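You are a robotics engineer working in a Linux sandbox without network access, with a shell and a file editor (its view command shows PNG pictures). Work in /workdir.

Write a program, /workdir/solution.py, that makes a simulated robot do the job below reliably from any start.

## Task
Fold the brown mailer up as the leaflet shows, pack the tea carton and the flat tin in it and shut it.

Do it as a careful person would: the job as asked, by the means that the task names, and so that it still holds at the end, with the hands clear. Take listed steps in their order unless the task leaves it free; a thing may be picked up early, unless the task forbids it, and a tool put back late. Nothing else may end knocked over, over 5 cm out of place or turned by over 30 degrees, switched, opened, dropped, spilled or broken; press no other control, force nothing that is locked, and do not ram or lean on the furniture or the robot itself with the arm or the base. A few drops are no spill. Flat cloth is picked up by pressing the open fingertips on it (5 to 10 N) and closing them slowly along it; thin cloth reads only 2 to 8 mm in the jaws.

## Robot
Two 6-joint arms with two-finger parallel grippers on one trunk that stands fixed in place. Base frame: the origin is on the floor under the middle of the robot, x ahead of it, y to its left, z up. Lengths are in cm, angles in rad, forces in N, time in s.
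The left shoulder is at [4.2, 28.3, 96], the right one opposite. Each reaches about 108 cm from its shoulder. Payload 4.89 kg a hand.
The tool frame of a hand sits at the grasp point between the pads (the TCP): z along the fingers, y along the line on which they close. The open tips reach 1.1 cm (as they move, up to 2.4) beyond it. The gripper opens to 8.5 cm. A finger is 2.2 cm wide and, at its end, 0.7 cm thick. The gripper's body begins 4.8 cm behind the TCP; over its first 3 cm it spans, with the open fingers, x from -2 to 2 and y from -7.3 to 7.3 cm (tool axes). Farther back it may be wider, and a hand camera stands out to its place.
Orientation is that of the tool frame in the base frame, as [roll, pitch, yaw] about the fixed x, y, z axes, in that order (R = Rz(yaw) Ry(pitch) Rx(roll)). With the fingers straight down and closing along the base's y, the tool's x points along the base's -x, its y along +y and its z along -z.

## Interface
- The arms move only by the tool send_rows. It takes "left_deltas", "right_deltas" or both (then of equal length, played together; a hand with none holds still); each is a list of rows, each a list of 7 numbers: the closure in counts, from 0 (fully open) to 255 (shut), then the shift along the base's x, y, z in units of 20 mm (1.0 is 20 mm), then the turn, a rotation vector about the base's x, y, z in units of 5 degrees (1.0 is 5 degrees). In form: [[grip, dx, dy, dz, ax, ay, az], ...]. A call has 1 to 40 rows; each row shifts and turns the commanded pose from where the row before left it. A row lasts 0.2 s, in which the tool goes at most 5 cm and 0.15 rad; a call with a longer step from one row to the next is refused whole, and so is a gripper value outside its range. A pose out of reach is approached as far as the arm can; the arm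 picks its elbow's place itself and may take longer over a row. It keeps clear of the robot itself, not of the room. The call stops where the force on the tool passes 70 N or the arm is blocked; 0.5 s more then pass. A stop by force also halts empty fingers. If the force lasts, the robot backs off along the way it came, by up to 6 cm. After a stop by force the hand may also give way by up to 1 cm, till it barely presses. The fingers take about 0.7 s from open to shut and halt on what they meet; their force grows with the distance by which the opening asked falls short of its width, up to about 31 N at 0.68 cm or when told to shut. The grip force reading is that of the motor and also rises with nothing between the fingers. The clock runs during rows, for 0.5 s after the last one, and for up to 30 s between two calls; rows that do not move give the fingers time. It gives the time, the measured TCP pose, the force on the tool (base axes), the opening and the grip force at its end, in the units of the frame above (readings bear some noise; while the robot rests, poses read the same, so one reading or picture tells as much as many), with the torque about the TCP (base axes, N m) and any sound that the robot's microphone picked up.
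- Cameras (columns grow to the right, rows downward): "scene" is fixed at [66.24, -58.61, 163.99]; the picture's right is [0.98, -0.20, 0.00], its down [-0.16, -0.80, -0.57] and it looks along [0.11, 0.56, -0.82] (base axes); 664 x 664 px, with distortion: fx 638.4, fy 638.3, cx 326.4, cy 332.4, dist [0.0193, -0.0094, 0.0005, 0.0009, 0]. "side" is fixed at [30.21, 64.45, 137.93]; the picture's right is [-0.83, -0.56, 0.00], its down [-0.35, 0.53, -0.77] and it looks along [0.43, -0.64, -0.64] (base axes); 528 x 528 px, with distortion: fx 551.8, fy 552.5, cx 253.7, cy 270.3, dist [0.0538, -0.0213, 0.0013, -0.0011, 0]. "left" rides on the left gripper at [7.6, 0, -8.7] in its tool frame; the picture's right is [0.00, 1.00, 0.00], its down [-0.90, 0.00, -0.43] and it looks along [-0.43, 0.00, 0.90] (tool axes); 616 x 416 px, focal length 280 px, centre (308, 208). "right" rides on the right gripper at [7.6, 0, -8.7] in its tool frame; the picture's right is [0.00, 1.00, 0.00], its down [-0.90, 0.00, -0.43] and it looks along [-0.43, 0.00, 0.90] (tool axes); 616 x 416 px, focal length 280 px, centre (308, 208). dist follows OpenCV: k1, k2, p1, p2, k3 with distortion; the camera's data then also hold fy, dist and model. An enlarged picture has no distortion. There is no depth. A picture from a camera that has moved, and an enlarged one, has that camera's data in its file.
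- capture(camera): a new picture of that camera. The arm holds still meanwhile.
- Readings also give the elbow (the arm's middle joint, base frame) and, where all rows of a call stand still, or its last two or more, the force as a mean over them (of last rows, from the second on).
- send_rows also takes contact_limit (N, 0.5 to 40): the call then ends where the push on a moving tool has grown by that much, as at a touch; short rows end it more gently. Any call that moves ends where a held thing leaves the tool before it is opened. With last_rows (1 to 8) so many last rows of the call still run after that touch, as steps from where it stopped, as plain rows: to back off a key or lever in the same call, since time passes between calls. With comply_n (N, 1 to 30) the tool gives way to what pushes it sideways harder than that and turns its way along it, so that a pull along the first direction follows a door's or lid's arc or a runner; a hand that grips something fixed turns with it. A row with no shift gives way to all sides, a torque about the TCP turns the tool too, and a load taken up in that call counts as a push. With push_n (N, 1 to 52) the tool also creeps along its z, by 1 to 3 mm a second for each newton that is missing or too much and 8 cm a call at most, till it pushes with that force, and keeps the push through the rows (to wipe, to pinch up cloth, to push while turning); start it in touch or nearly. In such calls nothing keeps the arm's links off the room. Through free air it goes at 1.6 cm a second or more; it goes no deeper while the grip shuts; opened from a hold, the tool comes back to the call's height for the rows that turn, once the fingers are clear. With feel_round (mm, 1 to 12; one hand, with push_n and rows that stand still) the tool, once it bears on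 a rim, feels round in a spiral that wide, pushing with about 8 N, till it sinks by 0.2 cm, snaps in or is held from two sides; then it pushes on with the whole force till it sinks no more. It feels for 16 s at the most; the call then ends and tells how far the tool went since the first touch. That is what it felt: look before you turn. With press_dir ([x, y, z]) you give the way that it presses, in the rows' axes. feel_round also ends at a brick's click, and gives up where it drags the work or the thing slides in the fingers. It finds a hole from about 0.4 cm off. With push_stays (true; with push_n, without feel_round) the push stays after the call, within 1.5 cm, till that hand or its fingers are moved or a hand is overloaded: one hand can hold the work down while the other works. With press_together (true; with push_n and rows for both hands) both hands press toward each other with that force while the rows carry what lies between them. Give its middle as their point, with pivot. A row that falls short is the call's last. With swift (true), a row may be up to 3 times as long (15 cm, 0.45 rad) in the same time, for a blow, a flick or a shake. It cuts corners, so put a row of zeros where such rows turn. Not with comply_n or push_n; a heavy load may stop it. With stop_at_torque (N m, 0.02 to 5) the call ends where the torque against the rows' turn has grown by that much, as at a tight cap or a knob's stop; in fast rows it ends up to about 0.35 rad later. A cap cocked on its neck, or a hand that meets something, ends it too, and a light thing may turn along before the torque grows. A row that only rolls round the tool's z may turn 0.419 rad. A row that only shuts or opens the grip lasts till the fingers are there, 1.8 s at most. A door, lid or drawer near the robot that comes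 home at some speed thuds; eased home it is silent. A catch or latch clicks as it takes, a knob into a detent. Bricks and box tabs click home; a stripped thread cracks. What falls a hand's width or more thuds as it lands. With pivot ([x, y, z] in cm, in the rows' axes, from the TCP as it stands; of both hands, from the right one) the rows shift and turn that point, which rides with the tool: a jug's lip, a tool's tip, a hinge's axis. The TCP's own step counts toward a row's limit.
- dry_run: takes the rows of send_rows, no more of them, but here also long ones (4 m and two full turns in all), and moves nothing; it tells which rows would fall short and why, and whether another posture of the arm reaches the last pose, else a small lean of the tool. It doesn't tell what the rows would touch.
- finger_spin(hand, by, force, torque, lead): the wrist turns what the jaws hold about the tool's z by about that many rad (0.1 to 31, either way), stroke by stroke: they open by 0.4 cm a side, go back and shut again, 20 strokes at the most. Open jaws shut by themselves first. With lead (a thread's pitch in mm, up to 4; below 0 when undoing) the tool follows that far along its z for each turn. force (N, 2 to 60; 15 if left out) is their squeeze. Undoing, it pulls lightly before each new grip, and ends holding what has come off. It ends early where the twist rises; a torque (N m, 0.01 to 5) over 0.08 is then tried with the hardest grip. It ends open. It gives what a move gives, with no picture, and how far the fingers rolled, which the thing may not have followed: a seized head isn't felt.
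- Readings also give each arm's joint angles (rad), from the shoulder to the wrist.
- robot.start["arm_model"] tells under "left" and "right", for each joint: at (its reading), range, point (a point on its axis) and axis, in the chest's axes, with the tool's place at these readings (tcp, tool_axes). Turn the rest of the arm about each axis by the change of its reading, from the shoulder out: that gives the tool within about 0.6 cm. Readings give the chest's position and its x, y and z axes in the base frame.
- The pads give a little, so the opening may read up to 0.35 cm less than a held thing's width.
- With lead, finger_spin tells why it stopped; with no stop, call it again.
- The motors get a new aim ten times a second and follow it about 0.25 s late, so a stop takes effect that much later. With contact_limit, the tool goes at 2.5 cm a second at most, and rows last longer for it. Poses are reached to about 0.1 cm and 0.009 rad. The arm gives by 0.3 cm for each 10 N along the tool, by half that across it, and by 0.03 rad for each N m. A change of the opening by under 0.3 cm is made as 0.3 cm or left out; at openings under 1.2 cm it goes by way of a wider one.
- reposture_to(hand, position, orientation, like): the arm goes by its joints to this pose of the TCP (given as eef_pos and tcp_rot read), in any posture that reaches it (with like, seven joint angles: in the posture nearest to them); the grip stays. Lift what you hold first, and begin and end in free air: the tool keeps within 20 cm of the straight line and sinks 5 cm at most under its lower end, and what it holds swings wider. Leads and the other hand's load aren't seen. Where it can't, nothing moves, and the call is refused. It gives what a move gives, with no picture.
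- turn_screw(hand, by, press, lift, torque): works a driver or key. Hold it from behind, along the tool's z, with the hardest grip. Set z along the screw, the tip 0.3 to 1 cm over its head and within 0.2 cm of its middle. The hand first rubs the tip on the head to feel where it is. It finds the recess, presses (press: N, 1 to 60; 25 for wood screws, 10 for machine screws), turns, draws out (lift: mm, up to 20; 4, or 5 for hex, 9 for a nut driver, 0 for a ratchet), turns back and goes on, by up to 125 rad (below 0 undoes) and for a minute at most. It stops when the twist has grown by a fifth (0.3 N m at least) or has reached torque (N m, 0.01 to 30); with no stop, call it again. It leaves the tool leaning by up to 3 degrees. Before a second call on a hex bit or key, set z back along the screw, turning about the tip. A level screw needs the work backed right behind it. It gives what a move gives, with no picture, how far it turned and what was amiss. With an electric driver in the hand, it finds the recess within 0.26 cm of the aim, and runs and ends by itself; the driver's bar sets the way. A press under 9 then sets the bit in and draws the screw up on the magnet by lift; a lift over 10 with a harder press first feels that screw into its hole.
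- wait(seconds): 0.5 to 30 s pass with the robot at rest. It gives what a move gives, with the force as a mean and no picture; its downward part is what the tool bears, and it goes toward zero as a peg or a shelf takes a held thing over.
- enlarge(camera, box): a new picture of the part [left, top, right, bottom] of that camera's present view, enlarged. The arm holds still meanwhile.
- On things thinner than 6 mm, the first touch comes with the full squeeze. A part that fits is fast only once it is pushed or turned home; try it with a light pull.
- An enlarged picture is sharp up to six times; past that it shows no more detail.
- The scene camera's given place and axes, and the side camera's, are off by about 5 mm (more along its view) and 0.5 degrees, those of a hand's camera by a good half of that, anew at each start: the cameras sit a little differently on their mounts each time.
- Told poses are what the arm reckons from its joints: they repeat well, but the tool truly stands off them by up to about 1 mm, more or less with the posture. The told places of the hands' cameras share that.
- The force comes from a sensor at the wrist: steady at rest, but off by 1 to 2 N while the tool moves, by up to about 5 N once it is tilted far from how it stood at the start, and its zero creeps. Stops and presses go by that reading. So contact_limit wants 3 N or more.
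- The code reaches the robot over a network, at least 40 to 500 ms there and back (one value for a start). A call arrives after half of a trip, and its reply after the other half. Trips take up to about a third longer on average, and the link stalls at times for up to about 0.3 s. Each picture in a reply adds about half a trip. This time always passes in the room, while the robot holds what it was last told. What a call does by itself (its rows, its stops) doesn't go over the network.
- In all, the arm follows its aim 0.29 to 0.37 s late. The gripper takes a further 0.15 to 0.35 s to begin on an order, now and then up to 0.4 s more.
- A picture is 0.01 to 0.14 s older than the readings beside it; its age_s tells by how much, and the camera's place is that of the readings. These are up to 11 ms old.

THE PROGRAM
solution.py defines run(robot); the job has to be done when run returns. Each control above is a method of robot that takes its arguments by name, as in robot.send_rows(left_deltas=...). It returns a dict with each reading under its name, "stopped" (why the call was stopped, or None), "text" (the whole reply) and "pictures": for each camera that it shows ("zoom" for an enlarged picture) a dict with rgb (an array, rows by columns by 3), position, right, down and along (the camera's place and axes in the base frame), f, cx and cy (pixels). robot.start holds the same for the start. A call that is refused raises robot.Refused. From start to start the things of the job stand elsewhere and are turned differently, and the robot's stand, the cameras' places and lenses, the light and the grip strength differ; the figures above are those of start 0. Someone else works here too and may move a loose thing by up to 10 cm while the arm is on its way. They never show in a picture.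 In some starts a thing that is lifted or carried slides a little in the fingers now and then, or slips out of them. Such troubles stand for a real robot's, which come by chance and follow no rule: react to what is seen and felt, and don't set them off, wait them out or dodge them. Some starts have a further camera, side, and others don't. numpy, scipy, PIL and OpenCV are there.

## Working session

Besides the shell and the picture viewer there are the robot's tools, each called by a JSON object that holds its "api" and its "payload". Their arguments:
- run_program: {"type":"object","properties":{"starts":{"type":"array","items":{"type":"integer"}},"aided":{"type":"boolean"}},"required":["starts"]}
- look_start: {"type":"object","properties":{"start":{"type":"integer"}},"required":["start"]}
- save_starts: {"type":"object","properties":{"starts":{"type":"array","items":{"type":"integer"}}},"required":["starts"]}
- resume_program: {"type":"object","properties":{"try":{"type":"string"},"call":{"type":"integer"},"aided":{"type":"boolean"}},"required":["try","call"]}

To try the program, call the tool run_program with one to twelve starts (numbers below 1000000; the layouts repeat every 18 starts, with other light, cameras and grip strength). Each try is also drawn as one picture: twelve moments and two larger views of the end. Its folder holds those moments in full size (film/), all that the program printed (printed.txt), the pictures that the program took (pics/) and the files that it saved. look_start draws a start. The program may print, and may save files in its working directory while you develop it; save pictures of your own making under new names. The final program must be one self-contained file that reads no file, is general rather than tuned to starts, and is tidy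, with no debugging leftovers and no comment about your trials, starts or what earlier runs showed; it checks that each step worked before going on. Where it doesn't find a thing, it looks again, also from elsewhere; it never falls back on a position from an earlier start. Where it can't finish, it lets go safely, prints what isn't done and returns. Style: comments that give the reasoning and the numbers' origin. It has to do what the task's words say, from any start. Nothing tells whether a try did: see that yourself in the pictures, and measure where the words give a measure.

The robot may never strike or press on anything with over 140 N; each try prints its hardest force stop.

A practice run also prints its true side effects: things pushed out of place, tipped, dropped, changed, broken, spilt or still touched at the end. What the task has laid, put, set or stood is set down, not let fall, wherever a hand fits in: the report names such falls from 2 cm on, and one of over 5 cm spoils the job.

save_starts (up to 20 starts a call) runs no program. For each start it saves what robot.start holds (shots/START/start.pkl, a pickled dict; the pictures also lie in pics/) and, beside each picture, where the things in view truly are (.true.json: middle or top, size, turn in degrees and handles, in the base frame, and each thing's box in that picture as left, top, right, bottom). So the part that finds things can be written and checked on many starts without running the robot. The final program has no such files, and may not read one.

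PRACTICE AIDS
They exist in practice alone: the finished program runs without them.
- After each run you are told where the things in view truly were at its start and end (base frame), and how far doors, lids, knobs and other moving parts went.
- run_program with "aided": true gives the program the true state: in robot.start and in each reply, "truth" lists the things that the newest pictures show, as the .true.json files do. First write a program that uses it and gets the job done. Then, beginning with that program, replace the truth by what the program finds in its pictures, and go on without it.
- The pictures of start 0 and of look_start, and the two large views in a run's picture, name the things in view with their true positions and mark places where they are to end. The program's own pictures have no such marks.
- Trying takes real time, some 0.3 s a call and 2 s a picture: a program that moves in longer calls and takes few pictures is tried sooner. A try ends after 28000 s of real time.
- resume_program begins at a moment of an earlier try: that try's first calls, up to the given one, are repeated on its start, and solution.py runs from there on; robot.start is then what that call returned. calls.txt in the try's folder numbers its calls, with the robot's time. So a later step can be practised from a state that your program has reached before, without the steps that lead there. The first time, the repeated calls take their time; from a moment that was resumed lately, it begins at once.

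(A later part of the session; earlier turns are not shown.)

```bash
    def achieve(self, step, folds):
        """Does a step until a look shows that it has worked.

        folds gives, for each fold that the step makes, its usual angle and the least that will do.
        """
        for _ in range(3):
            try:
                step()
            except Trouble as trouble:
                print(f'{step.__name__}: {trouble}')
                self.let_go()
            self.look({name: usual for name, (usual, _) in folds.items()})
            wanting = [name for name, (_, least) in folds.items() if self.state[name] < least]
            if not wanting:
                return
            print(f'{step.__name__}: the {wanting[0]} is at {self.state[wanting[0]]:.0f} degrees')
        raise Trouble(f'the {wanting[0]} does not stay folded')

    def mark(self, tag):
        pass

    def survey(self):
        """Finds the flat blank, the table's height, how the hand cameras sit, and the goods."""
        for x in (52, 38, 66):                    # the middle of the arms' reach first
            self.state.update(x=x, y=0, yaw=0, z=75)              # a usual height for a table
            if self.eyes.find_blank(self.pictures_from((0, 30, 48), (0, 15, 0), 90, HAND)):
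                break
        else:
            raise Trouble('there is no flat mailer to be seen')
        probe = tip_at((0, 4, 0), tool(60))
        self.move([probe.moved(0, 8, 18), probe.moved(3 * Z)], speed=4.5)
        if self.move(probe.moved(-2.5 * Z), speed=0.2, contact_limit=4):
            raise Trouble('the mailer is not where it is seen')
        self.mark('touch')
        self.state['z'] += self.tip()[2] - 2 * SKIN
        self.move(probe.moved(0, 8, 18), speed=4.5)
        pictures = []
        for view in (((4, 27, 36), (5, 6, 0), 115), ((-7, 19, 37), (6, 12, 0), 0), ((0, 30, 48), (0, 15, 0), 90)):
            pictures += self.pictures_from(*view, HAND)
            if len(pictures) > 2 and self.eyes.calibrate(pictures):
                break
        else:
            raise Trouble('the flat mailer is not to be seen as it should be')
        for good in (TEA, TIN):
            self.locate(good)

    def locate(self, good):
        """Looks for a good where it was last seen, then all along the table beside the mailer."""
        x, y = self.state['x'], self.state['y']
        spots = [(x + 2, s * d) for d in (32, 20, 44) for s in (-good.hue, good.hue)]
        if good in self.eyes.goods:
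            spots.insert(0, self.eyes.goods[good][:2])
        for spot in spots:
            self.side = 1 if spot[1] > y else -1
            target = self.local(np.array([*spot, self.state['z']]))
            picture, = self.pictures_from(target + (0, 3, 37), target, 80, [self.side])
            if good in self.eyes.find_goods(picture):
                self.side = 1 if self.eyes.goods[good][1] > y else -1
                return
        raise Trouble(f'the {good.name} is not to be seen')

    # ---- front and back walls

    def pry(self, crease, inward, length, finger, top):
        """Lifts a flat panel by friction on its cut edge, and leaves it creased part way up.

        No finger gets under card that lies flat. Pushed toward its crease with 8 N, the edge
        follows the pad instead. finger(point, angle) is the pose that puts the pad at a point.
        """
        def pose(angle, radius, z):
            return finger(np.asarray(crease) + swing(inward, angle)[0] * radius + Z * z, angle)

        self.move([pose(0, length + 0.8, 9), pose(0, length + 0.8, 3.2)], speed=4)
        self.move_freely(pose(0, length + 0.8, 0.6))
        zero = self.force()
        # The pad has to reach down to the table without bearing on it; the arm gives 1 cm per 30 N.
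        self.move(pose(0, length + 0.8, -0.2), speed=0.5, rest=2)
        z = -0.2 + max(0, (self.force() - zero)[2] - 0.5) / 30
        radius = length - 0.36
        self.move([pose(0, length + 0.8, z), pose(0, radius, z)], speed=0.6)
        for _ in range(4):
            push = (zero - self.force()) @ inward
            if push > 6.5:
                break
            radius -= min(0.4, (8 - push) * 0.05)
            self.move(pose(0, radius, z), speed=0.5)
        self.mark(f'pry z={z:.2f} k={length - radius:.2f}')
        self.move([pose(a, radius, z) for a in steps(0, 14, 4)], speed=0.6)
        self.move([pose(a, radius, z) for a in steps(14, top, 5)], speed=1.2)
        self.arms.wait(2)
        self.mark('top')
        kept = 0.55 * (top - 14.5)                # a crease is elastic up to 14.5 degrees
        self.move([pose(a, radius, z) for a in steps(top, kept, 5)] + [pose(kept, length + 1.5, z)], speed=1.5)
        self.mark('set')

    def way_to_workplace(self):
        """Places (x, y, yaw) on the way to one that is square to the robot and clear of the goods."""
        grid = np.array([(i, j) for i in (-0.5, 0, 0.5) for j in (-0.5, 0, 0.5)])
        spots = np.vstack([grid * good.size[:2] @ rot(Z, yaw)[:2, :2].T + (x, y)
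                           for good, (x, y, _, yaw) in self.eyes.goods.items()])

        def gap(place):                           # to the strip of floor and side walls that lies flat
            d = np.abs((spots - place[:2]) @ rot(Z, place[2])[:2, :2]) - (5.6, 22.3)
            return np.min(np.linalg.norm(np.maximum(d, 0), axis=1) + np.minimum(d.max(1), 0))

        start = np.array([self.state[k] for k in PLACE])
        c, s = cos(start[2]), abs(sin(start[2]))
        # There is table at least as far forward as the blank lay, and the leaflet stands behind.
        front = start[0] - max(11.8 * c + 11.3 * s, 5 * c + 22 * s)
        places = [np.array([x, y, 0]) for x in np.arange(front + 10, start[0] + 9.1) for y in range(-10, 11)]
        end = max(places, key=lambda q: min(gap(q), 5) - 0.12 * abs(q[0] - 52) - 0.1 * abs(q[1]))
        t = np.linspace(0, 1, 13)[1:, None]
        ways = [start + (end - start) * t ** np.array(e)
                for e in ((1, 1, 1), (1, 0.5, 2), (0.5, 0.5, 2), (2, 0.5, 2), (2, 0.5, 1), (2, 1, 0.5))]
        return max(ways, key=lambda way: min(2, *map(gap, way)))

    def crease_walls(self):
        """Creases the front and back walls part way and slides the blank square to the robot.

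        The back wall is pinned and the floor swung up about their crease. The front wall is pinched
        up there and kept upright while the floor comes down again, which creases it too.
        """
        crease, length = np.array([HALF_DEPTH, 3, SKIN]), 2 * HALF_DEPTH + WALL
        for _ in range(3):                        # until it is pinned, someone may still move it
            if not self.hold(pin_back_wall):
                break
            self.look()
        R = tool(90, back=-8)
        self.pry(crease - SKIN * Z, U, length,
                 lambda p, a: tip_at(p + Z * PAD_THICKNESS * sin(8), R, 5, 0, -np.sign(R[0, 1]) * 2.5), 42)
        out = ramp(self.state['x'], [60, 70], [0, 20])            # leaning gains reach far out

        def lift(angle, radius=length - 0.25):    # the front finger under the edge, the other above
            w = ramp(angle, [20, 75], [OPEN, 2.5])
            R = tool(90, back=ramp(angle, [15, 35, 70, 88], [-10, -15, -15, 0]))
            R = rot(R[:, 1] * np.sign(R[0, 1]), -ramp(angle, [30, 88], [0, out])) @ R
            along, inner = swing(U, angle)
            point = crease + along * radius - inner * SKIN + R[:, 2] * ramp(angle, [8, 14], [1.8, 2.5])
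            return tip_at(point, R, w, 0, -np.sign(R[0, 1]) * w / 2)

        def pinch(floor, wall, w=0, above=0):     # both angles count from the table
            R = tool(90, back=wall - 90, out=out)
            edge = crease + swing(U, floor)[0] * 2 * HALF_DEPTH + swing(U, wall)[0] * (WALL + above)
            return Pose(edge, R, w)

        clear = lift(15, length + 1.25)
        self.move([clear.moved(2 * Z), clear, lift(15)], speed=1.5)
        self.move([lift(a) for a in steps(15, 88, 5)], speed=1.5)
        self.move(pinch(88, 90, 2.5), speed=1)
        self.move(pinch(88, 90), rest=3)
        self.mark('pinch')
        self.check_pinch()
        self.move([pinch(a, max(90, a - 6)) for a in steps(90, 98, 4)], speed=1)
        self.arms.wait(4)                         # a crease keeps more of a fold that is held
        self.move([pinch(a, 90) for a in steps(98, 50, 5)], speed=1.2)
        self.release(self.holder)
        self.park(self.holder)
        self.move([pinch(a, 90) for a in steps(50, 0, 5)], speed=1.2)
        self.mark('down')
        self.check_pinch()
        way = []
        for place in self.way_to_workplace():
            self.state.update(zip(PLACE, place))
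            way.append(self.world(pinch(0, 90)))
        self.arms.follow({self.worker: way}, speed=1.5)
        self.check_pinch()
        self.move([pinch(0, a) for a in steps(90, 112, 4)], speed=1)
        self.hold(pin_side)
        self.move([pinch(0, a) for a in steps(112, 75, 4)], speed=1)
        self.move(pinch(0, 75, 3), rest=2)
        self.move(pinch(0, 75, 3, above=6))
        self.mark('free')

    def overfold(self, pose, angle):
        """Pushes a wall on to 146 degrees, from where it springs back to square.

        Its flat ears meet the blank there and resist with some 20 N, so the hand lags its aim.
        """
        grid = np.arange(angle, 165, 0.25)
        path, goal = np.array([pose(a).p for a in grid]), 150
        for _ in range(6):
            self.move([pose(a) for a in steps(angle, goal, 3)], speed=0.5)
            angle = goal
            reached = grid[np.linalg.norm(path - self.local(self.arms.measured(self.worker).p), axis=1).argmin()]
            if reached > 145.3 or angle >= 164 or np.linalg.norm(self.force()) > 30:
                break
            goal = min(164, angle + max(1.5, 1.5 * (146 - reached)))
        self.mark(f'top {angle:.0f} {reached:.1f}')
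        self.arms.wait(8)
        return angle

    def fold_front_wall(self):
        def pose(angle):
            along, inner = swing(U, angle)
            radius = ramp(angle, [60, 90, 125, 162], [4.6, 5.7, 5.7, 5.0])
            point = np.array([-HALF_DEPTH, 2.8, SKIN]) + along * radius - inner * SKIN
            return tip_at(point, tool(), 0, -PAD_HALF_WIDTH)

        start = min(41, self.state['front wall'] - 18)
        self.hold(pin_side)
        self.move([pose(start).moved(12 * Z), pose(start)], speed=4)
        self.move([pose(a) for a in steps(start, 120, 7)], speed=1)
        top = self.overfold(pose, 120)
        self.move([pose(a) for a in steps(top, 65, 8)] + [pose(65).moved(10 * Z)], speed=2)
        self.mark('set')

    def fold_back_wall(self):
        """Hooks the lid's far edge to raise it, then slides down behind it to fold the wall itself."""
        crease = np.array([HALF_DEPTH, 0, SKIN])
        start = min(self.state['back wall'], 48) - 8
        far = ramp(self.state['x'], [56, 64], [0, 12])            # leaning gains reach far out

        def hook(angle):
            R = tool(back=ramp(angle, [50, 80], [-far, 0]), out=ramp(angle, [50, 80], [20, 0]))
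            along, inner = swing(-U, angle)
            edge = crease + V * ramp(angle, [60, 90], [4, 0]) + along * (WALL + LID + FLAP) - inner * SKIN
            return tip_at(edge + R[:, 2] * ramp(angle, [start, start + 12, 80], [0.5, 2.2, 2.5]), R, 0, PAD_HALF_WIDTH)

        def push(angle, radius):
            along, inner = swing(-U, angle)
            R = tool(back=ramp(radius, [10, 20], [20, 0]))
            return tip_at(crease + along * radius - inner * SKIN, R, 0, PAD_HALF_WIDTH)

        self.hold(pin_side)
        self.move([hook(start).moved(-8, 14, 5), hook(start).moved(-2, 6, 4.5), hook(start)], speed=4)
        self.mark('hook')
        self.move([hook(a) for a in steps(start, 62, 3)], speed=1.2)
        self.move([hook(a) for a in steps(62, 90, 5)] + [push(a, 20) for a in steps(95, 138, 5)]
                  + [push(ramp(r, [6, 12, 20], [127, 131, 138]), r) for r in steps(20, 5.7, 2)], speed=2)
        self.overfold(lambda a: push(a, ramp(a, [127, 162], [5.7, 5])), 127)
        self.move([push(127, 5.7)] + [push(ramp(r, [6, 12, 20], [127, 125, 120]), r) for r in steps(6, 20, 3)]
                  + [push(a, 20) for a in steps(120, 72, 8)] + [push(72, 20).moved(20 * V)])
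        self.mark('set')

    def raise_walls(self):
        def with_ears(end):                       # pressed on the blank, they bend outward
            return {f'{end} wall': (89, 80), **{f'{hand} {end} ear': (-17, ANY) for hand in HAND.values()}}

        self.side = 1 if self.state['yaw'] < 0 else -1            # the hand that the front edge faces
        self.achieve(self.crease_walls, {'front wall': (63, 40), 'back wall': (45, 30)})
        self.achieve(self.fold_front_wall, with_ears('front'))
        self.side *= -1
        self.achieve(self.fold_back_wall, {**with_ears('back'), 'front wall': (88, ANY)})

    # ---- ears and side walls

    def fold_ear(self, end, angle):
        """Folds in the back (end 1) or front (-1) ear from the angle at which it stands."""
        up, inner = swing(-end * U, 88)
        crease = np.array([end * HALF_DEPTH, EAR_CREASE, SKIN]) + up * 1.7

        def pose(angle):
            along, normal = V * cos(angle) + inner * sin(angle), inner * cos(angle) - V * sin(angle)
            if end > 0:                           # leant far out, to pass under the lid's wing
                R = tool(back=ramp(angle, [20, 100], [6, -10]), out=50)
            else:
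                R = tool(back=ramp(angle, [0, 60], [-10, 0]), out=ramp(angle, [0, 100], [20, 35]))
            return touching(crease + along * 3.6 - normal * SKIN, R, normal)

        start = np.clip(angle - 30, -85, -50)
        self.move([pose(start).moved(d) for d in ((2 * end, 9, 12), (2 * end, 4, 3), (1.8 * end, 0, 0.3))], speed=4)
        self.move([pose(start)] + [pose(a) for a in steps(start, 152, 10)], speed=1.1)
        self.mark('ear')
        self.arms.wait(3)
        self.move([pose(a) for a in steps(152, 65, 10)] + [pose(65).moved(0, 3, 2), pose(65).moved(0, 10, 10)])
        self.mark('set')

    def right_wall(self, end, angle):
        """Folding its ears in pushes a wall out by some degrees; this pushes it back."""
        def pose(angle):
            along, normal = swing(-end * U, angle)
            point = np.array([end * HALF_DEPTH, 8.2, SKIN]) + along * 3.5 - normal * SKIN
            return touching(point, tool(back=12 * end, out=50 if end > 0 else 20), -end * U)

        way = [pose(60).moved(0, 10, 10), pose(60).moved(0, 6, 2), pose(60)]
        self.move(way + [pose(82)])
        self.move(pose(ramp(angle, [78, 84], [98, 94])), speed=0.4, rest=2)
        self.move([pose(78)] + way[::-1])
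        self.mark('right')

    def fold_ears(self):
        self.hold(pin_side)
        for end, name in ((1, 'back'), (-1, 'front')):
            if self.state[self.near(f'{name} ear')] < 72:
                self.fold_ear(end, self.state[self.near(f'{name} ear')])
            if self.state[f'{self.holder} {name} ear'] > 45:
                self.right_wall(end, self.state[f'{name} wall'])

    def turn_ears_in(self):
        for wall in ((86, ANY), (89, 82)):
            self.achieve(self.fold_ears, {'front wall': wall, 'back wall': wall,
                                          self.near('front ear'): (86, 72), self.near('back ear'): (86, 72)})
            self.side *= -1

    def crease_side(self):
        """Creases the inner wall up from the outer one, so that a finger gets under it."""
        self.move(tip_at((0, 27, 16), tool(90)), speed=4.5)
        self.hold(pin_outer_wall)
        self.pry((0, HALF_WIDTH + WALL + 0.13, 0), -V, 6.5,
                 lambda p, a: tip_at(p, tool(90, out=ramp(a, [10, 60], [0, 28])), 0, -PAD_HALF_WIDTH), 70)
        self.hold(pin_floor)
        self.move(tip_at((0, 27, 12), tool(90, out=28)), speed=4.5)

    def roll_side(self):
        """Raises the outer wall and rolls the inner wall over the ears until its tabs lock.

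        The inner finger leads the inner wall; the outer one comes to back the outer wall. Angles of
        the wall top and the inner wall count from the outer wall.
        """
        crease = np.array([-0.5, HALF_WIDTH, SKIN])
        outer0, top0, inner0 = np.array([self.state[self.near(part)] for part in SIDE_PARTS])
        inner0 += top0

        def spot(outer, top, inner, radius):      # on the inner wall
            along, normal = swing(-V, outer + inner)
            bend = crease + swing(-V, outer)[0] * WALL + swing(-V, outer + top)[0] * WALL_TOP
            return bend + along * radius - normal * SKIN

        def backing(outer, height, out, w):
            along, normal = swing(-V, outer)
            return tip_at(crease + along * height - normal * SKIN, tool(out=out), w, 0, w / 2)

        def lift(outer):                          # it takes some 28 degrees of spring to raise it
            inner, w = inner0 + ramp(outer, [0, 15, 80], [10, 27, 34]), ramp(outer, [25, 55], [0, 5.5])
            point = spot(outer, top0 + (inner - inner0) / 2, inner, ramp(outer, [4, 20], [5.0, 4.4]))
            return tip_at(point, tool(out=ramp(outer, [5, 30], [28, 40])), w, 0, -w / 2 - PAD_THICKNESS)

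        def astride(outer, inner, radius):
            height = ramp(inner, [62, 100, 130, 160], [5.2, 4.7, 3.6, 1.45])
            along, normal = swing(-V, outer)
            span = (crease + along * height - normal * SKIN
                    - spot(outer, ramp(inner, [62, 100, 130], [45, 75, 97]), inner, radius))
            return backing(outer, height, np.degrees(np.arctan2(-span[2], span[1])), np.linalg.norm(span))

        def squeeze(w, z):
            return tip_at((-0.5, HALF_WIDTH + 0.11, z), tool(), w, 0, w / 2)

        self.hold(pin_floor)
        if outer0 < 25:
            R = tool(out=28)
            under = tip_at(spot(outer0, top0, inner0, INNER_WALL) + R[:, 2] * 1.7, R, 0, 0, -1.35)
            self.move([under.moved(0, 5, 12), under.moved(0, 2, 7), under.moved(0, 1.5, 0), under])
            self.mark('under')
            self.move([lift(a) for a in steps(outer0, 75, 6)], speed=1.2)
        else:                                     # it stands part way up from a try before
            way = [backing(a, 5.2, 48, 7) for a in steps(min(outer0, 80) - 22, 78, 8)]
            self.move([way[0].moved(0, 6, 10), way[0].moved(0, 3, 3)])
            self.move(way, speed=1.2)
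        self.move([astride(a, 64, 4.2) for a in (83, 87, 91)], speed=0.6)
        # Of two creases side by side the one that gave first would take the whole fold. Pressing
        # close to them gives the outer one, which has to wrap the ears, the longer lever.
        self.move([astride(91, 64, r) for r in steps(4.2, 0.8, 0.5)]
                  + [astride(91, a, ramp(a, [85, 105, 130, 160], [0.8, 1.2, 2.2, 5])) for a in steps(64, 160, 4)],
                  speed=0.5)
        self.mark('160')
        # With a slack hold the tray centres itself between the jaws. They rise a little as they
        # shut, since a downward pull would jam the tabs on the floor short of their slots.
        self.move(hold=pin_floor()[0][-1].moved(Z))
        widths = steps(astride(91, 160, 5).w, 1.3, 0.4)
        for w, z in zip(widths, np.linspace(1.6, 1.9, len(widths) + 1)[1:]):
            self.move(squeeze(w, z), rest=1)
        self.move(squeeze(1, 1.9).opened(0), rest=3)
        self.mark('shut')
        self.move([squeeze(1, z).opened(0) for z in (1.3, 1.3, 1.3, 1.6)], speed=0.3)
        self.move(squeeze(1, 1.6).opened(3), rest=3)
        self.move([squeeze(1, 10).opened(3), tip_at((0, 8.65, 9.5), tool())], rest=2)
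        self.mark('free')
        # A press on the wall's top clicks the tabs home, and at some 20 N flattens the top.
        self.move(tip_at((0, 8.65, 6.9), tool()), speed=1)
        self.move(tip_at((0, 8.65, 5.6), tool()), speed=0.15, rest=2)
        self.mark('seat')
        self.move([tip_at((0, 8.65, 10), tool()), tip_at((-3, 14, 18), tool())])
        self.release(self.holder)

    def lock_sides(self):
        for _ in HAND:
            self.side *= -1
            self.achieve(self.crease_side, {self.near('wall top'): (25, 10), self.near('inner wall'): (10, ANY)})
            self.arms.heard = ''
            for _ in range(2):                    # it can stand with its tabs short of their slots
                if 'click' not in self.arms.heard:
                    self.achieve(self.roll_side, {self.near(part): (90, 90) for part in SIDE_PARTS})

    # ---- packing

    def has_good(self):
        """The tea is held with 5 to 8 N and the tin with about 20; empty jaws at rest read 0."""
        return self.arms.reading[self.worker + '_finger_force'] > 2 and self.arms.measured(self.worker).w > 4

    def carry(self, path, **options):
        self.move(path, **options)
        if not self.has_good():
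            raise Trouble('the jaws are empty')

    def fetch(self, good, offset, lean, camera):
        """Picks a good up across its width and brings it beside the tray, the camera at an angle.

        It is held offset from its middle toward the camera, with the wrist leant that way.
        """
        _, width, height = good.size
        wide, shut = width + 2.4, width - 0.35    # the pads give 0.35, so this is a light hold

        def headings():                           # camera angles that lie along the good
            yaw = self.side * (self.state['yaw'] - self.eyes.goods[good][3])
            return yaw % 180 + np.array([-180, 0])

        def pose(angle, z, w):
            middle, R = self.local(self.eyes.goods[good][:3]), tool(angle)
            return tip_at(middle + R[:, 0] * offset + Z * (height - 1.3 + z), R @ rot(V, -lean), width).opened(w)

        def way_in(angle):                        # turning in steps keeps the wrist off its limit
            return [pose(a, 14, wide) for a in steps(80, angle, 60)] + [pose(angle, 7, wide), pose(angle, 0, wide)]

        for angle in sorted(headings(), key=lambda a: abs(a - 50)):
            if self.arms.can_follow({self.worker: [self.world(p) for p in way_in(angle)]}):
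                break
        else:
            raise Trouble(f'the {good.name} is out of reach')
        self.move(way_in(angle)[:-1], speed=4.5)
        if good not in self.eyes.find_goods(self.eyes.take(self.worker)):
            raise Trouble(f'the {good.name} has been moved')
        angle += (headings()[0] - angle + 90) % 180 - 90
        self.move([pose(angle, 7, wide), pose(angle, 3, wide)])
        touched = not self.move(pose(angle, 0, wide), speed=0.3, contact_limit=5)
        there = find_good(self.eyes.take(self.worker), good, self.state['z'], held=True)
        self.mark(f'down {there is not None and np.round(there - self.eyes.goods[good], 1)}')
        if touched or there is None or np.linalg.norm((there - self.eyes.goods[good])[:2]) > 1.2:
            raise Trouble(f'the {good.name} has been moved')
        self.move(pose(angle, 0, width + 0.4), rest=1)
        self.carry(pose(angle, 0, shut), rest=3)
        self.mark('grip')
        # It is carried low, so that it has not far to fall if it slips.
        way = [pose(angle, 0, shut), pose(angle, 3, shut)] + [pose(a, 3.5, shut) for a in steps(angle, camera, 60)]
        beside = tip_at((-3, 23, 4.3), tool(camera), width).opened(shut)
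        self.way_back = [beside.moved(9 * Z), beside] + way[::-1]
        self.move(way[1], speed=1.5)
        self.carry(way[2:] + [beside])
        self.mark('high')

    def lay_tea(self):
        """Lays the tea along the tray, where the flap and wings pass it.

        The finger links meet the walls before the tips are as low as the tea. So it is held near one
        end and aslant, and let go when the other end is on the floor.
        """
        width = TEA.size[1]

        def pose(u, z, w=width - 0.35):
            return tip_at((u, 3.6, z), tool(90, back=-3), width).opened(w)

        self.hold(pinch_front_wall)
        self.fetch(TEA, 3.2, 17, 90)
        self.carry([pose(-3, 12).moved(15 * V), pose(-1.5, 11.5)])
        self.mark('over')
        self.move_freely([pose(-1, 7), pose(0, 5)])
        self.move(pose(0.15, 3.5), speed=0.5)
        self.mark('low')
        self.move(pose(0.15, 3.5, width + 0.3), rest=3)
        self.move([pose(u, z, width + 0.3) for u, z in ((0, 5), (-1, 7), (-2, 11))], speed=1.5)
        self.mark('out')
        self.move(pose(-5, 18, width + 0.3).moved(5 * V))

    def lay_tin(self):
        """Sets the tin on the tea, with the jaws along the tray, where they have room."""
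        width, u = TIN.size[1], 0.4               # off the middle, to leave room for the flap

        def pose(z, w=width - 0.35):
            return tip_at((u, -0.3, z), tool(back=-4), width).opened(w)

        self.fetch(TIN, 0, 4, 0)
        self.carry([pose(10).moved(-3, 18, 0), pose(10).moved(-3, 6, 0), pose(10).moved(-U)])
        self.mark('over')
        seen = find_good(self.eyes.take(self.worker), TIN, self.state['z'] + 9.3, held=True)
        if seen is not None:                      # it may have slid in the fingers
            u -= np.clip(self.local(seen[:3])[0] - self.tip()[0], -2, 0.8)
        self.mark(f'u={u:.2f}')
        self.move_freely([pose(8), pose(4.6)])
        self.move(pose(2.4), speed=0.2, contact_limit=4)
        self.mark('low')
        self.arms.follow({self.worker: [self.arms.aim[self.worker].opened(width + 1.2)]}, rest=2)
        self.move([pose(8, width + 1.2), pose(13, width + 1.2).moved(-2 * U), pose(18, width + 1.2).moved(-5, 8, 0)])
        self.mark('out')

    def pack(self, good, lay):
        for _ in range(5):
            self.park(self.worker)
            self.release(self.holder)
            self.locate(good)
            try:
                lay()
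            except Trouble as trouble:
                print(f'{lay.__name__}: {trouble}')
                self.let_go()
            self.way_back = None
            if self.eyes.is_packed(self.look(), good):
                return
        raise Trouble(f'the {good.name} does not get into the mailer')

    # ---- shutting

    def fold_wing(self):
        """Turns a wing in and squeezes it against the lid, which alone would just give way."""
        crease = np.array([HALF_DEPTH, WING_CREASE, RIM + 5.6])
        R = tool(90, out=48)

        def pose(angle, slack=0):
            along, normal = V * cos(angle) - U * sin(angle), -U * cos(angle) - V * sin(angle)
            pad = PAD_THICKNESS * (angle < 90)    # up to square it is the pad's back that pushes
            point = (crease + along * (3.6 + pad) - normal * SKIN
                     + U * (pad - ramp(angle, [0, 20, 60, 90], [0, 0.8, 0.5, 0])))
            behind = HALF_DEPTH + SKIN + slack + ramp(angle, [0, 40, 95, 115], [0, 1.2, 1.2, 0])
            w = max(0, behind - point[0])
            return tip_at(point, R, w, -PAD_HALF_WIDTH, -np.sign(R[0, 1]) * w / 2)

        self.hold(pinch_front_wall)
        self.move([pose(0).moved(d) for d in ((-4, 14, 6), (3, 8, 3), (3, 0, 0))], speed=4)
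        self.move([pose(a) for a in steps(0, 88, 11)], speed=1.2)
        self.move([pose(a) for a in steps(88, 130, 11)], speed=1)
        self.move([pose(a) for a in steps(130, 160, 9)], speed=0.6, rest=1)
        self.mark('wing')
        self.arms.wait(3)
        off = pose(91, 0.6)
        self.move([pose(a, 0.6) for a in steps(160, 91, 12)] + [off.moved(0, 4, 1), off.moved(0, 9, 5)])
        self.mark('set')

    def crease_flap(self):
        """Pinches the flap and creases it part way, keeping the lid under it upright."""
        def pose(lid, flap, w=0, above=0):
            crease, along, _ = lid_frame(lid, flap)
            R = tool(90, back=-lid - flap, out=30)
            return Pose(crease + V * 3 + along * 3 - R[:, 2] * (tip_reach(0.3) + above), R, w)

        lid, flap = self.state['back wall'] - 90 + self.state['lid'], self.state['flap']
        self.hold(pinch_front_wall)
        self.move([pose(lid, flap, 5, 6).moved(10 * V), pose(lid, flap, 5, 6), pose(lid, flap, 5)], speed=4)
        self.move(pose(lid, flap), rest=2)
        self.mark('pinch')
        self.check_pinch()
        self.move([pose(ramp(a, [0, 40], [0, -3]), a) for a in steps(flap, 72, 6)], speed=1)
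        self.arms.wait(2)
        self.move([pose(ramp(a, [38, 72], [0, -3]), a) for a in steps(72, 38, 6)], speed=1.5)
        self.move(pose(0, 38, 3), rest=2)
        self.move(pose(0, 38, 3, 6))
        self.mark('set')

    def tuck_flap(self):
        """Closes the lid with one finger while the other keeps the flap turned in.

        The flap only clears the front wall's rim if it is folded by more than 105 degrees then.
        """
        lid0 = np.clip(self.state['lid'], 0, 70)
        start = min(lid0 + self.state['flap'], 160)

        def astride(front, rear):
            span = rear - front
            R = tool(90, back=-np.degrees(np.arctan2(span[2], span[0])), out=10)
            return tip_at((front + rear) / 2 + Z * PAD_HALF_WIDTH * sin(10), R, np.linalg.norm(span))

        def on_lid(lid, inset):
            crease, along, outer = lid_frame(lid, 0)
            return crease - along * inset + outer * SKIN

        def tuck(total):                          # the flap's angle from upright
            lid = max(lid0, ramp(total, [38, 89, 160, 183], [0, 15, 47, 70]))
            crease, along, outer = lid_frame(lid, total - lid)
            pad = PAD_THICKNESS * (total < 90)
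            front = (crease + along * (3.3 + pad) + outer * SKIN + U * pad
                     + (U * sin(lid) - Z * cos(lid)) * ramp(total, [60, 120], [0, 0.3]))
            rear, share = on_lid(lid, ramp(total, [135, 183], [2.8, 3.8])), ramp(total, [105, 140], [0, 1])
            return astride(front, (1 - share) * (front + U * 5.8) + share * rear)

        def press(lid):
            return astride(on_lid(lid, 3.8) - U * 5.8, on_lid(lid, 3.8))

        self.hold(brace_back_wall)
        self.move([tuck(start).moved(d) for d in ((-2, 4, 5), 4 * Z, Z)])
        self.move([tuck(a) for a in steps(start, 162, 5)], speed=0.8)
        self.mark('162')
        self.move([tuck(a) for a in steps(162, 181, 4)], speed=0.8)
        self.mark('181')
        self.move(press(70), speed=0.8)
        self.move([press(a) for a in steps(70, 88, 4)], speed=0.6)
        self.move([press(a) for a in steps(88, 96, 2)], speed=0.3, rest=3)
        self.mark('96')
        self.move(press(90).moved(8 * Z), speed=2)
        self.release(self.holder)

    def shut(self):
        for self.side in (self.side, -self.side):
            self.achieve(self.fold_wing, {self.near('wing'): (96, 85)})
        self.achieve(self.crease_flap, {'flap': (38, 22)})
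        self.achieve(self.tuck_flap, {'lid': (91, 84), 'flap': (89, 75)})
        self.park(*HAND.values())


def run(robot):
    job = Job(robot)
    stages = [('find the things', job.survey),
              ('raise the front and back walls', job.raise_walls),
              ('turn the ears in', job.turn_ears_in),
              ('roll and lock the side walls', job.lock_sides),
              ('pack the tea carton', lambda: job.pack(TEA, job.lay_tea)),
              ('pack the flat tin', lambda: job.pack(TIN, job.lay_tin)),
              ('shut the lid', job.shut)]
    for done, (_, stage) in enumerate(stages):
        try:
            stage()
        except (Trouble, robot.Refused) as trouble:
            print(f'Giving up: {trouble}. Not done:', ', '.join(name for name, _ in stages[done:]))
            with suppress(Trouble, robot.Refused):
                job.let_go()
            return
    print('The mailer is folded, packed and shut.')
E
python - <<'E'
s=open('/workdir/src/p2_model.py').read()
s=s.replace("RIM = WALL + SKIN\n","RIM = WALL + SKIN\nSIDE_PARTS = ('outer wall', 'wall top', 'inner wall')\nPLACE = ('x', 'y', 'yaw')\n")
open('/workdir/src/p2_model.py','w').write(s)
s=open('/workdir/src/p3_vision.py').read()
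s=s.replace("PLACE = ('x', 'y', 'yaw')\n","")
open('/workdir/src/p3_vision.py','w').write(s)
E
grep -rn "as was asked" /workdir/runs/020_start32/log.txt | head -2; grep -rn "fall short" /workdir/runs/*/printed.txt | head -3
```

```text
51:   STOP stopped in row 5 (left hand): the force on the tool changed by as much as was asked; the commanded pose now lies on the row's line, as far along as the tool got
/workdir/runs/008_start11/printed.txt:1:right hand would fall short: row 3 (row 3: the arm would meet the robot's body; short by 6.0 cm and 0.0 rad; no clear posture reaches the last pose from here; it does with the tool turned by [-0.035, 0.262, 0.0] rad about the base axes)
```

```bash
cd /workdir; ls; ls src dev; wc src/*; cat src/p1_arms.py
```

```text
dev
pics
runs
shots
solution.py
src
start0
dev:
arms.py
core.py
ds.py
e1.py
e2.py
e3.py
e4.py
e5.py
e6.py
e7.py
e8.py
e9.py
full.txt
g0.py
g1.py
g2.py
g3.py
go.py
go2.py
kin.py
lay.py
lib0.py
m1.py
m2.py
m3.py
o1.py
out
prof.py
r1.py
sim.py
st.py
st1.py
st2.py
t1.py
t2.py
t3.py
t4.py
t5.py
util.py
v1.py
v2.py
v3.py
v4.py
v5.py
v6.py

src:
exp1.py
hack.py
old_p4_v1.txt
p1_arms.py
p2_model.py
p3_vision.py
p4_job.py
shim_run.py
shim_truth.py
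    36    180   2114 src/exp1.py
     6     15    234 src/hack.py
   632   3718  29926 src/old_p4_v1.txt
   188    979   7574 src/p1_arms.py
    73    527   3358 src/p2_model.py
   339   2282  17455 src/p3_vision.py
   797   4908  39645 src/p4_job.py
    14     59    703 src/shim_run.py
    69    267   3742 src/shim_truth.py
  2154  12935 104751 total
"""Folds the brown mailer, packs the tea carton and the flat tin in it, and shuts it.

One hand holds the card down while the other folds. Creased card springs back by about 40 %, so
each fold is taken well past square. After each step a hand camera looks at the mailer and a hinged
model of it is fitted to the picture; that gives its place for the next step and shows whether the
last one worked.

Lengths are in cm, forces in N, angles in degrees. Moves are written in the mailer's frame: the
origin is on the table under the middle of its floor, u runs from the front wall to the lid, v to
the working hand's side and z up. They are mirrored when the right hand works.
"""
import re
from contextlib import suppress
from typing import NamedTuple

import cv2
import numpy as np
from scipy.ndimage import gaussian_filter1d, map_coordinates
from scipy.optimize import least_squares
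from scipy.spatial.transform import Rotation

U, V, Z = np.eye(3)
HAND = {1: 'left', -1: 'right'}


class Trouble(Exception):
    """A step did not go as planned."""


class OutOfReach(Trouble):
    """A hand has stayed short of its aim."""


def sin(degrees):
    return np.sin(np.radians(degrees))


def cos(degrees):
    return np.cos(np.radians(degrees))


def rot(axis, degrees):
    return Rotation.from_rotvec(np.asarray(axis, float) * np.radians(degrees)).as_matrix()


def unit(vectors):
    return vectors / np.linalg.norm(vectors, axis=-1, keepdims=True)


def ramp(x, xs, ys):
    return float(np.interp(x, xs, ys))


def steps(start, end, step):
    """Evenly spaced values after start, up to end, at most step apart."""
    return np.linspace(start, end, max(1, int(np.ceil(abs(end - start) / step))) + 1)[1:]


# ------------------------------------------------------------------------------------------ hands

OPEN = 8.5
PAD_HALF_WIDTH = 1.1
PAD_THICKNESS = 0.75
CAMERA = np.array([7.6, 0, -8.7])                 # in the tool frame


class Pose(NamedTuple):
    """Place and axes of a tool frame, and the opening of its jaws."""
    p: np.ndarray
    R: np.ndarray
    w: float

    def moved(self, *shift):
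        return self._replace(p=self.p + np.ravel(shift))

    def opened(self, w):
        return self._replace(w=w)


def tip_reach(w):
    """How far the tips stand beyond the TCP. They ride on 5.75 cm links: 1.1 open, 2.4 shut."""
    return np.sqrt(5.75 ** 2 - (w / 2 - 0.55) ** 2) - 3.3


def tool(camera=0, back=0, out=0):
    """Fingers down, the camera swung from -u toward +v, the wrist leant to +u and to +v."""
    return rot(V, back) @ rot(U, -out) @ rot(Z, -camera) @ np.diag([-1.0, 1.0, -1.0])


def tip_at(point, R, w=0, x=0, y=0):
    """The pose that brings the spot (x, y) of the plane of the fingertips to a point."""
    return Pose(np.asarray(point, float) - R @ [x, y, tip_reach(w)], R, w)


def touching(point, R, push):
    """The pose in which the shut fingertips' foremost edge in the push's direction is at a point."""
    x, y = np.clip((R.T @ push)[:2] / 0.12, -1, 1)
    return tip_at(point, R, 0, PAD_HALF_WIDTH * x, PAD_THICKNESS * y)


def looking(eye, target, camera):
    """The pose with the camera at eye and the target in the part of its picture above the fingers."""
    R = tool(camera)
    ray, wanted = R @ [-sin(10), 0, cos(10)], unit(np.subtract(target, eye))
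    R = rot(unit(np.cross(ray, wanted)), np.degrees(np.arccos(ray @ wanted))) @ R
    return Pose(eye - R @ CAMERA, R, 0)


class Arms:
    """Sends both hands along poses in the base frame and keeps the latest readings."""

    def __init__(self, robot):
        self.robot = robot
        self.reading = robot.start
        self.aim = {hand: self.measured(hand) for hand in HAND.values()}
        self.heard = ''

    def note(self, reply):
        self.reading = reply
        self.heard += str(reply.get('heard') or '')

    def measured(self, hand):
        R = Rotation.from_euler('xyz', self.reading[hand + '_tcp_rot']).as_matrix()
        return Pose(np.array(self.reading[hand + '_eef_pos']), R, min(OPEN, self.reading[hand + '_width']))

    def force(self, hand):
        return np.array(self.reading[hand + '_force'])

    def wait(self, seconds):
        self.note(self.robot.wait(seconds=seconds))

    def rows(self, paths, speed, rest=0, turn_rate=0.14):
        """Cuts paths into rows of at most speed cm and turn_rate rad; also tells each row's waypoint."""
        rows, waypoint, now = {hand + '_deltas': [] for hand in paths}, [], dict(self.aim)
        for i in range(max(map(len, paths.values())) + rest):
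            goal = {hand: path[min(i, len(path) - 1)] for hand, path in paths.items()}
            shift = {hand: goal[hand].p - now[hand].p for hand in paths}
            turn = {hand: Rotation.from_matrix(goal[hand].R @ now[hand].R.T).as_rotvec() for hand in paths}
            need = max(max(np.linalg.norm(shift[h]) / speed, np.linalg.norm(turn[h]) / turn_rate) for h in paths)
            n = max(1, int(np.ceil(need - 1e-6)))
            for hand in paths:
                step = [*(shift[hand] / n / 2).tolist(), *(np.degrees(turn[hand]) / n / 5).tolist()]
                for w in np.linspace(now[hand].w, goal[hand].w, n + 1)[1:]:
                    rows[hand + '_deltas'].append([int(round(255 * (1 - min(w, OPEN) / OPEN))), *step])
            waypoint += [i] * n
            now.update(goal)
        return rows, waypoint

    def can_follow(self, paths):
        return 'fall short' not in self.robot.dry_run(**self.rows(paths, 30, turn_rate=1)[0])['text']

    def follow(self, paths, speed=3.0, rest=0, **options):
        """Follows {hand: [Pose]}, then rests some rows. Returns False if contact_limit ended it."""
        for _ in range(8):
            rows, waypoint = self.rows(paths, speed, rest)
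            for first in range(0, len(waypoint), 40):
                self.note(self.robot.send_rows(**{key: r[first:first + 40] for key, r in rows.items()}, **options))
                why = self.reading['stopped']
                if why:
                    break
            else:
                return self.arrive({hand: path[-1] for hand, path in paths.items()})
            # A stop sets the aims of both hands to where they are, so a holding hand goes slack.
            row = re.search(r'row (\d+)', why)
            row = min(len(waypoint), first + (int(row[1]) if row else 1)) - 1
            paths = {hand: paths[hand][min(waypoint[row], len(paths[hand]) - 1):] if hand in paths else [aim]
                     for hand, aim in self.aim.items()}
            for hand, aim in self.aim.items():
                w = OPEN * (1 - rows[hand + '_deltas'][row][0] / 255) if hand + '_deltas' in rows else aim.w
                self.aim[hand] = self.measured(hand).opened(w)
            if 'left the tool' not in why:        # a panel that slides off a pad reads as a loss too
                break
        if 'contact_limit' in options and 'as was asked' in why:
            return False
        raise Trouble(why)

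    def arrive(self, aims):
        """A pose out of reach is not refused: the arm stays short of it and counts on from there."""
        self.aim.update(aims)
        # The arm gives by 0.3 cm for each 10 N at the most.
        short = [hand for hand, aim in aims.items() if np.linalg.norm(self.measured(hand).p - aim.p)
                 > 0.7 + 0.04 * np.linalg.norm(self.force(hand))]
        for hand in short:
            self.aim[hand] = self.measured(hand).opened(aims[hand].w)
        if short:
            raise OutOfReach(f'the {short[0]} hand does not get there')
        return True
```

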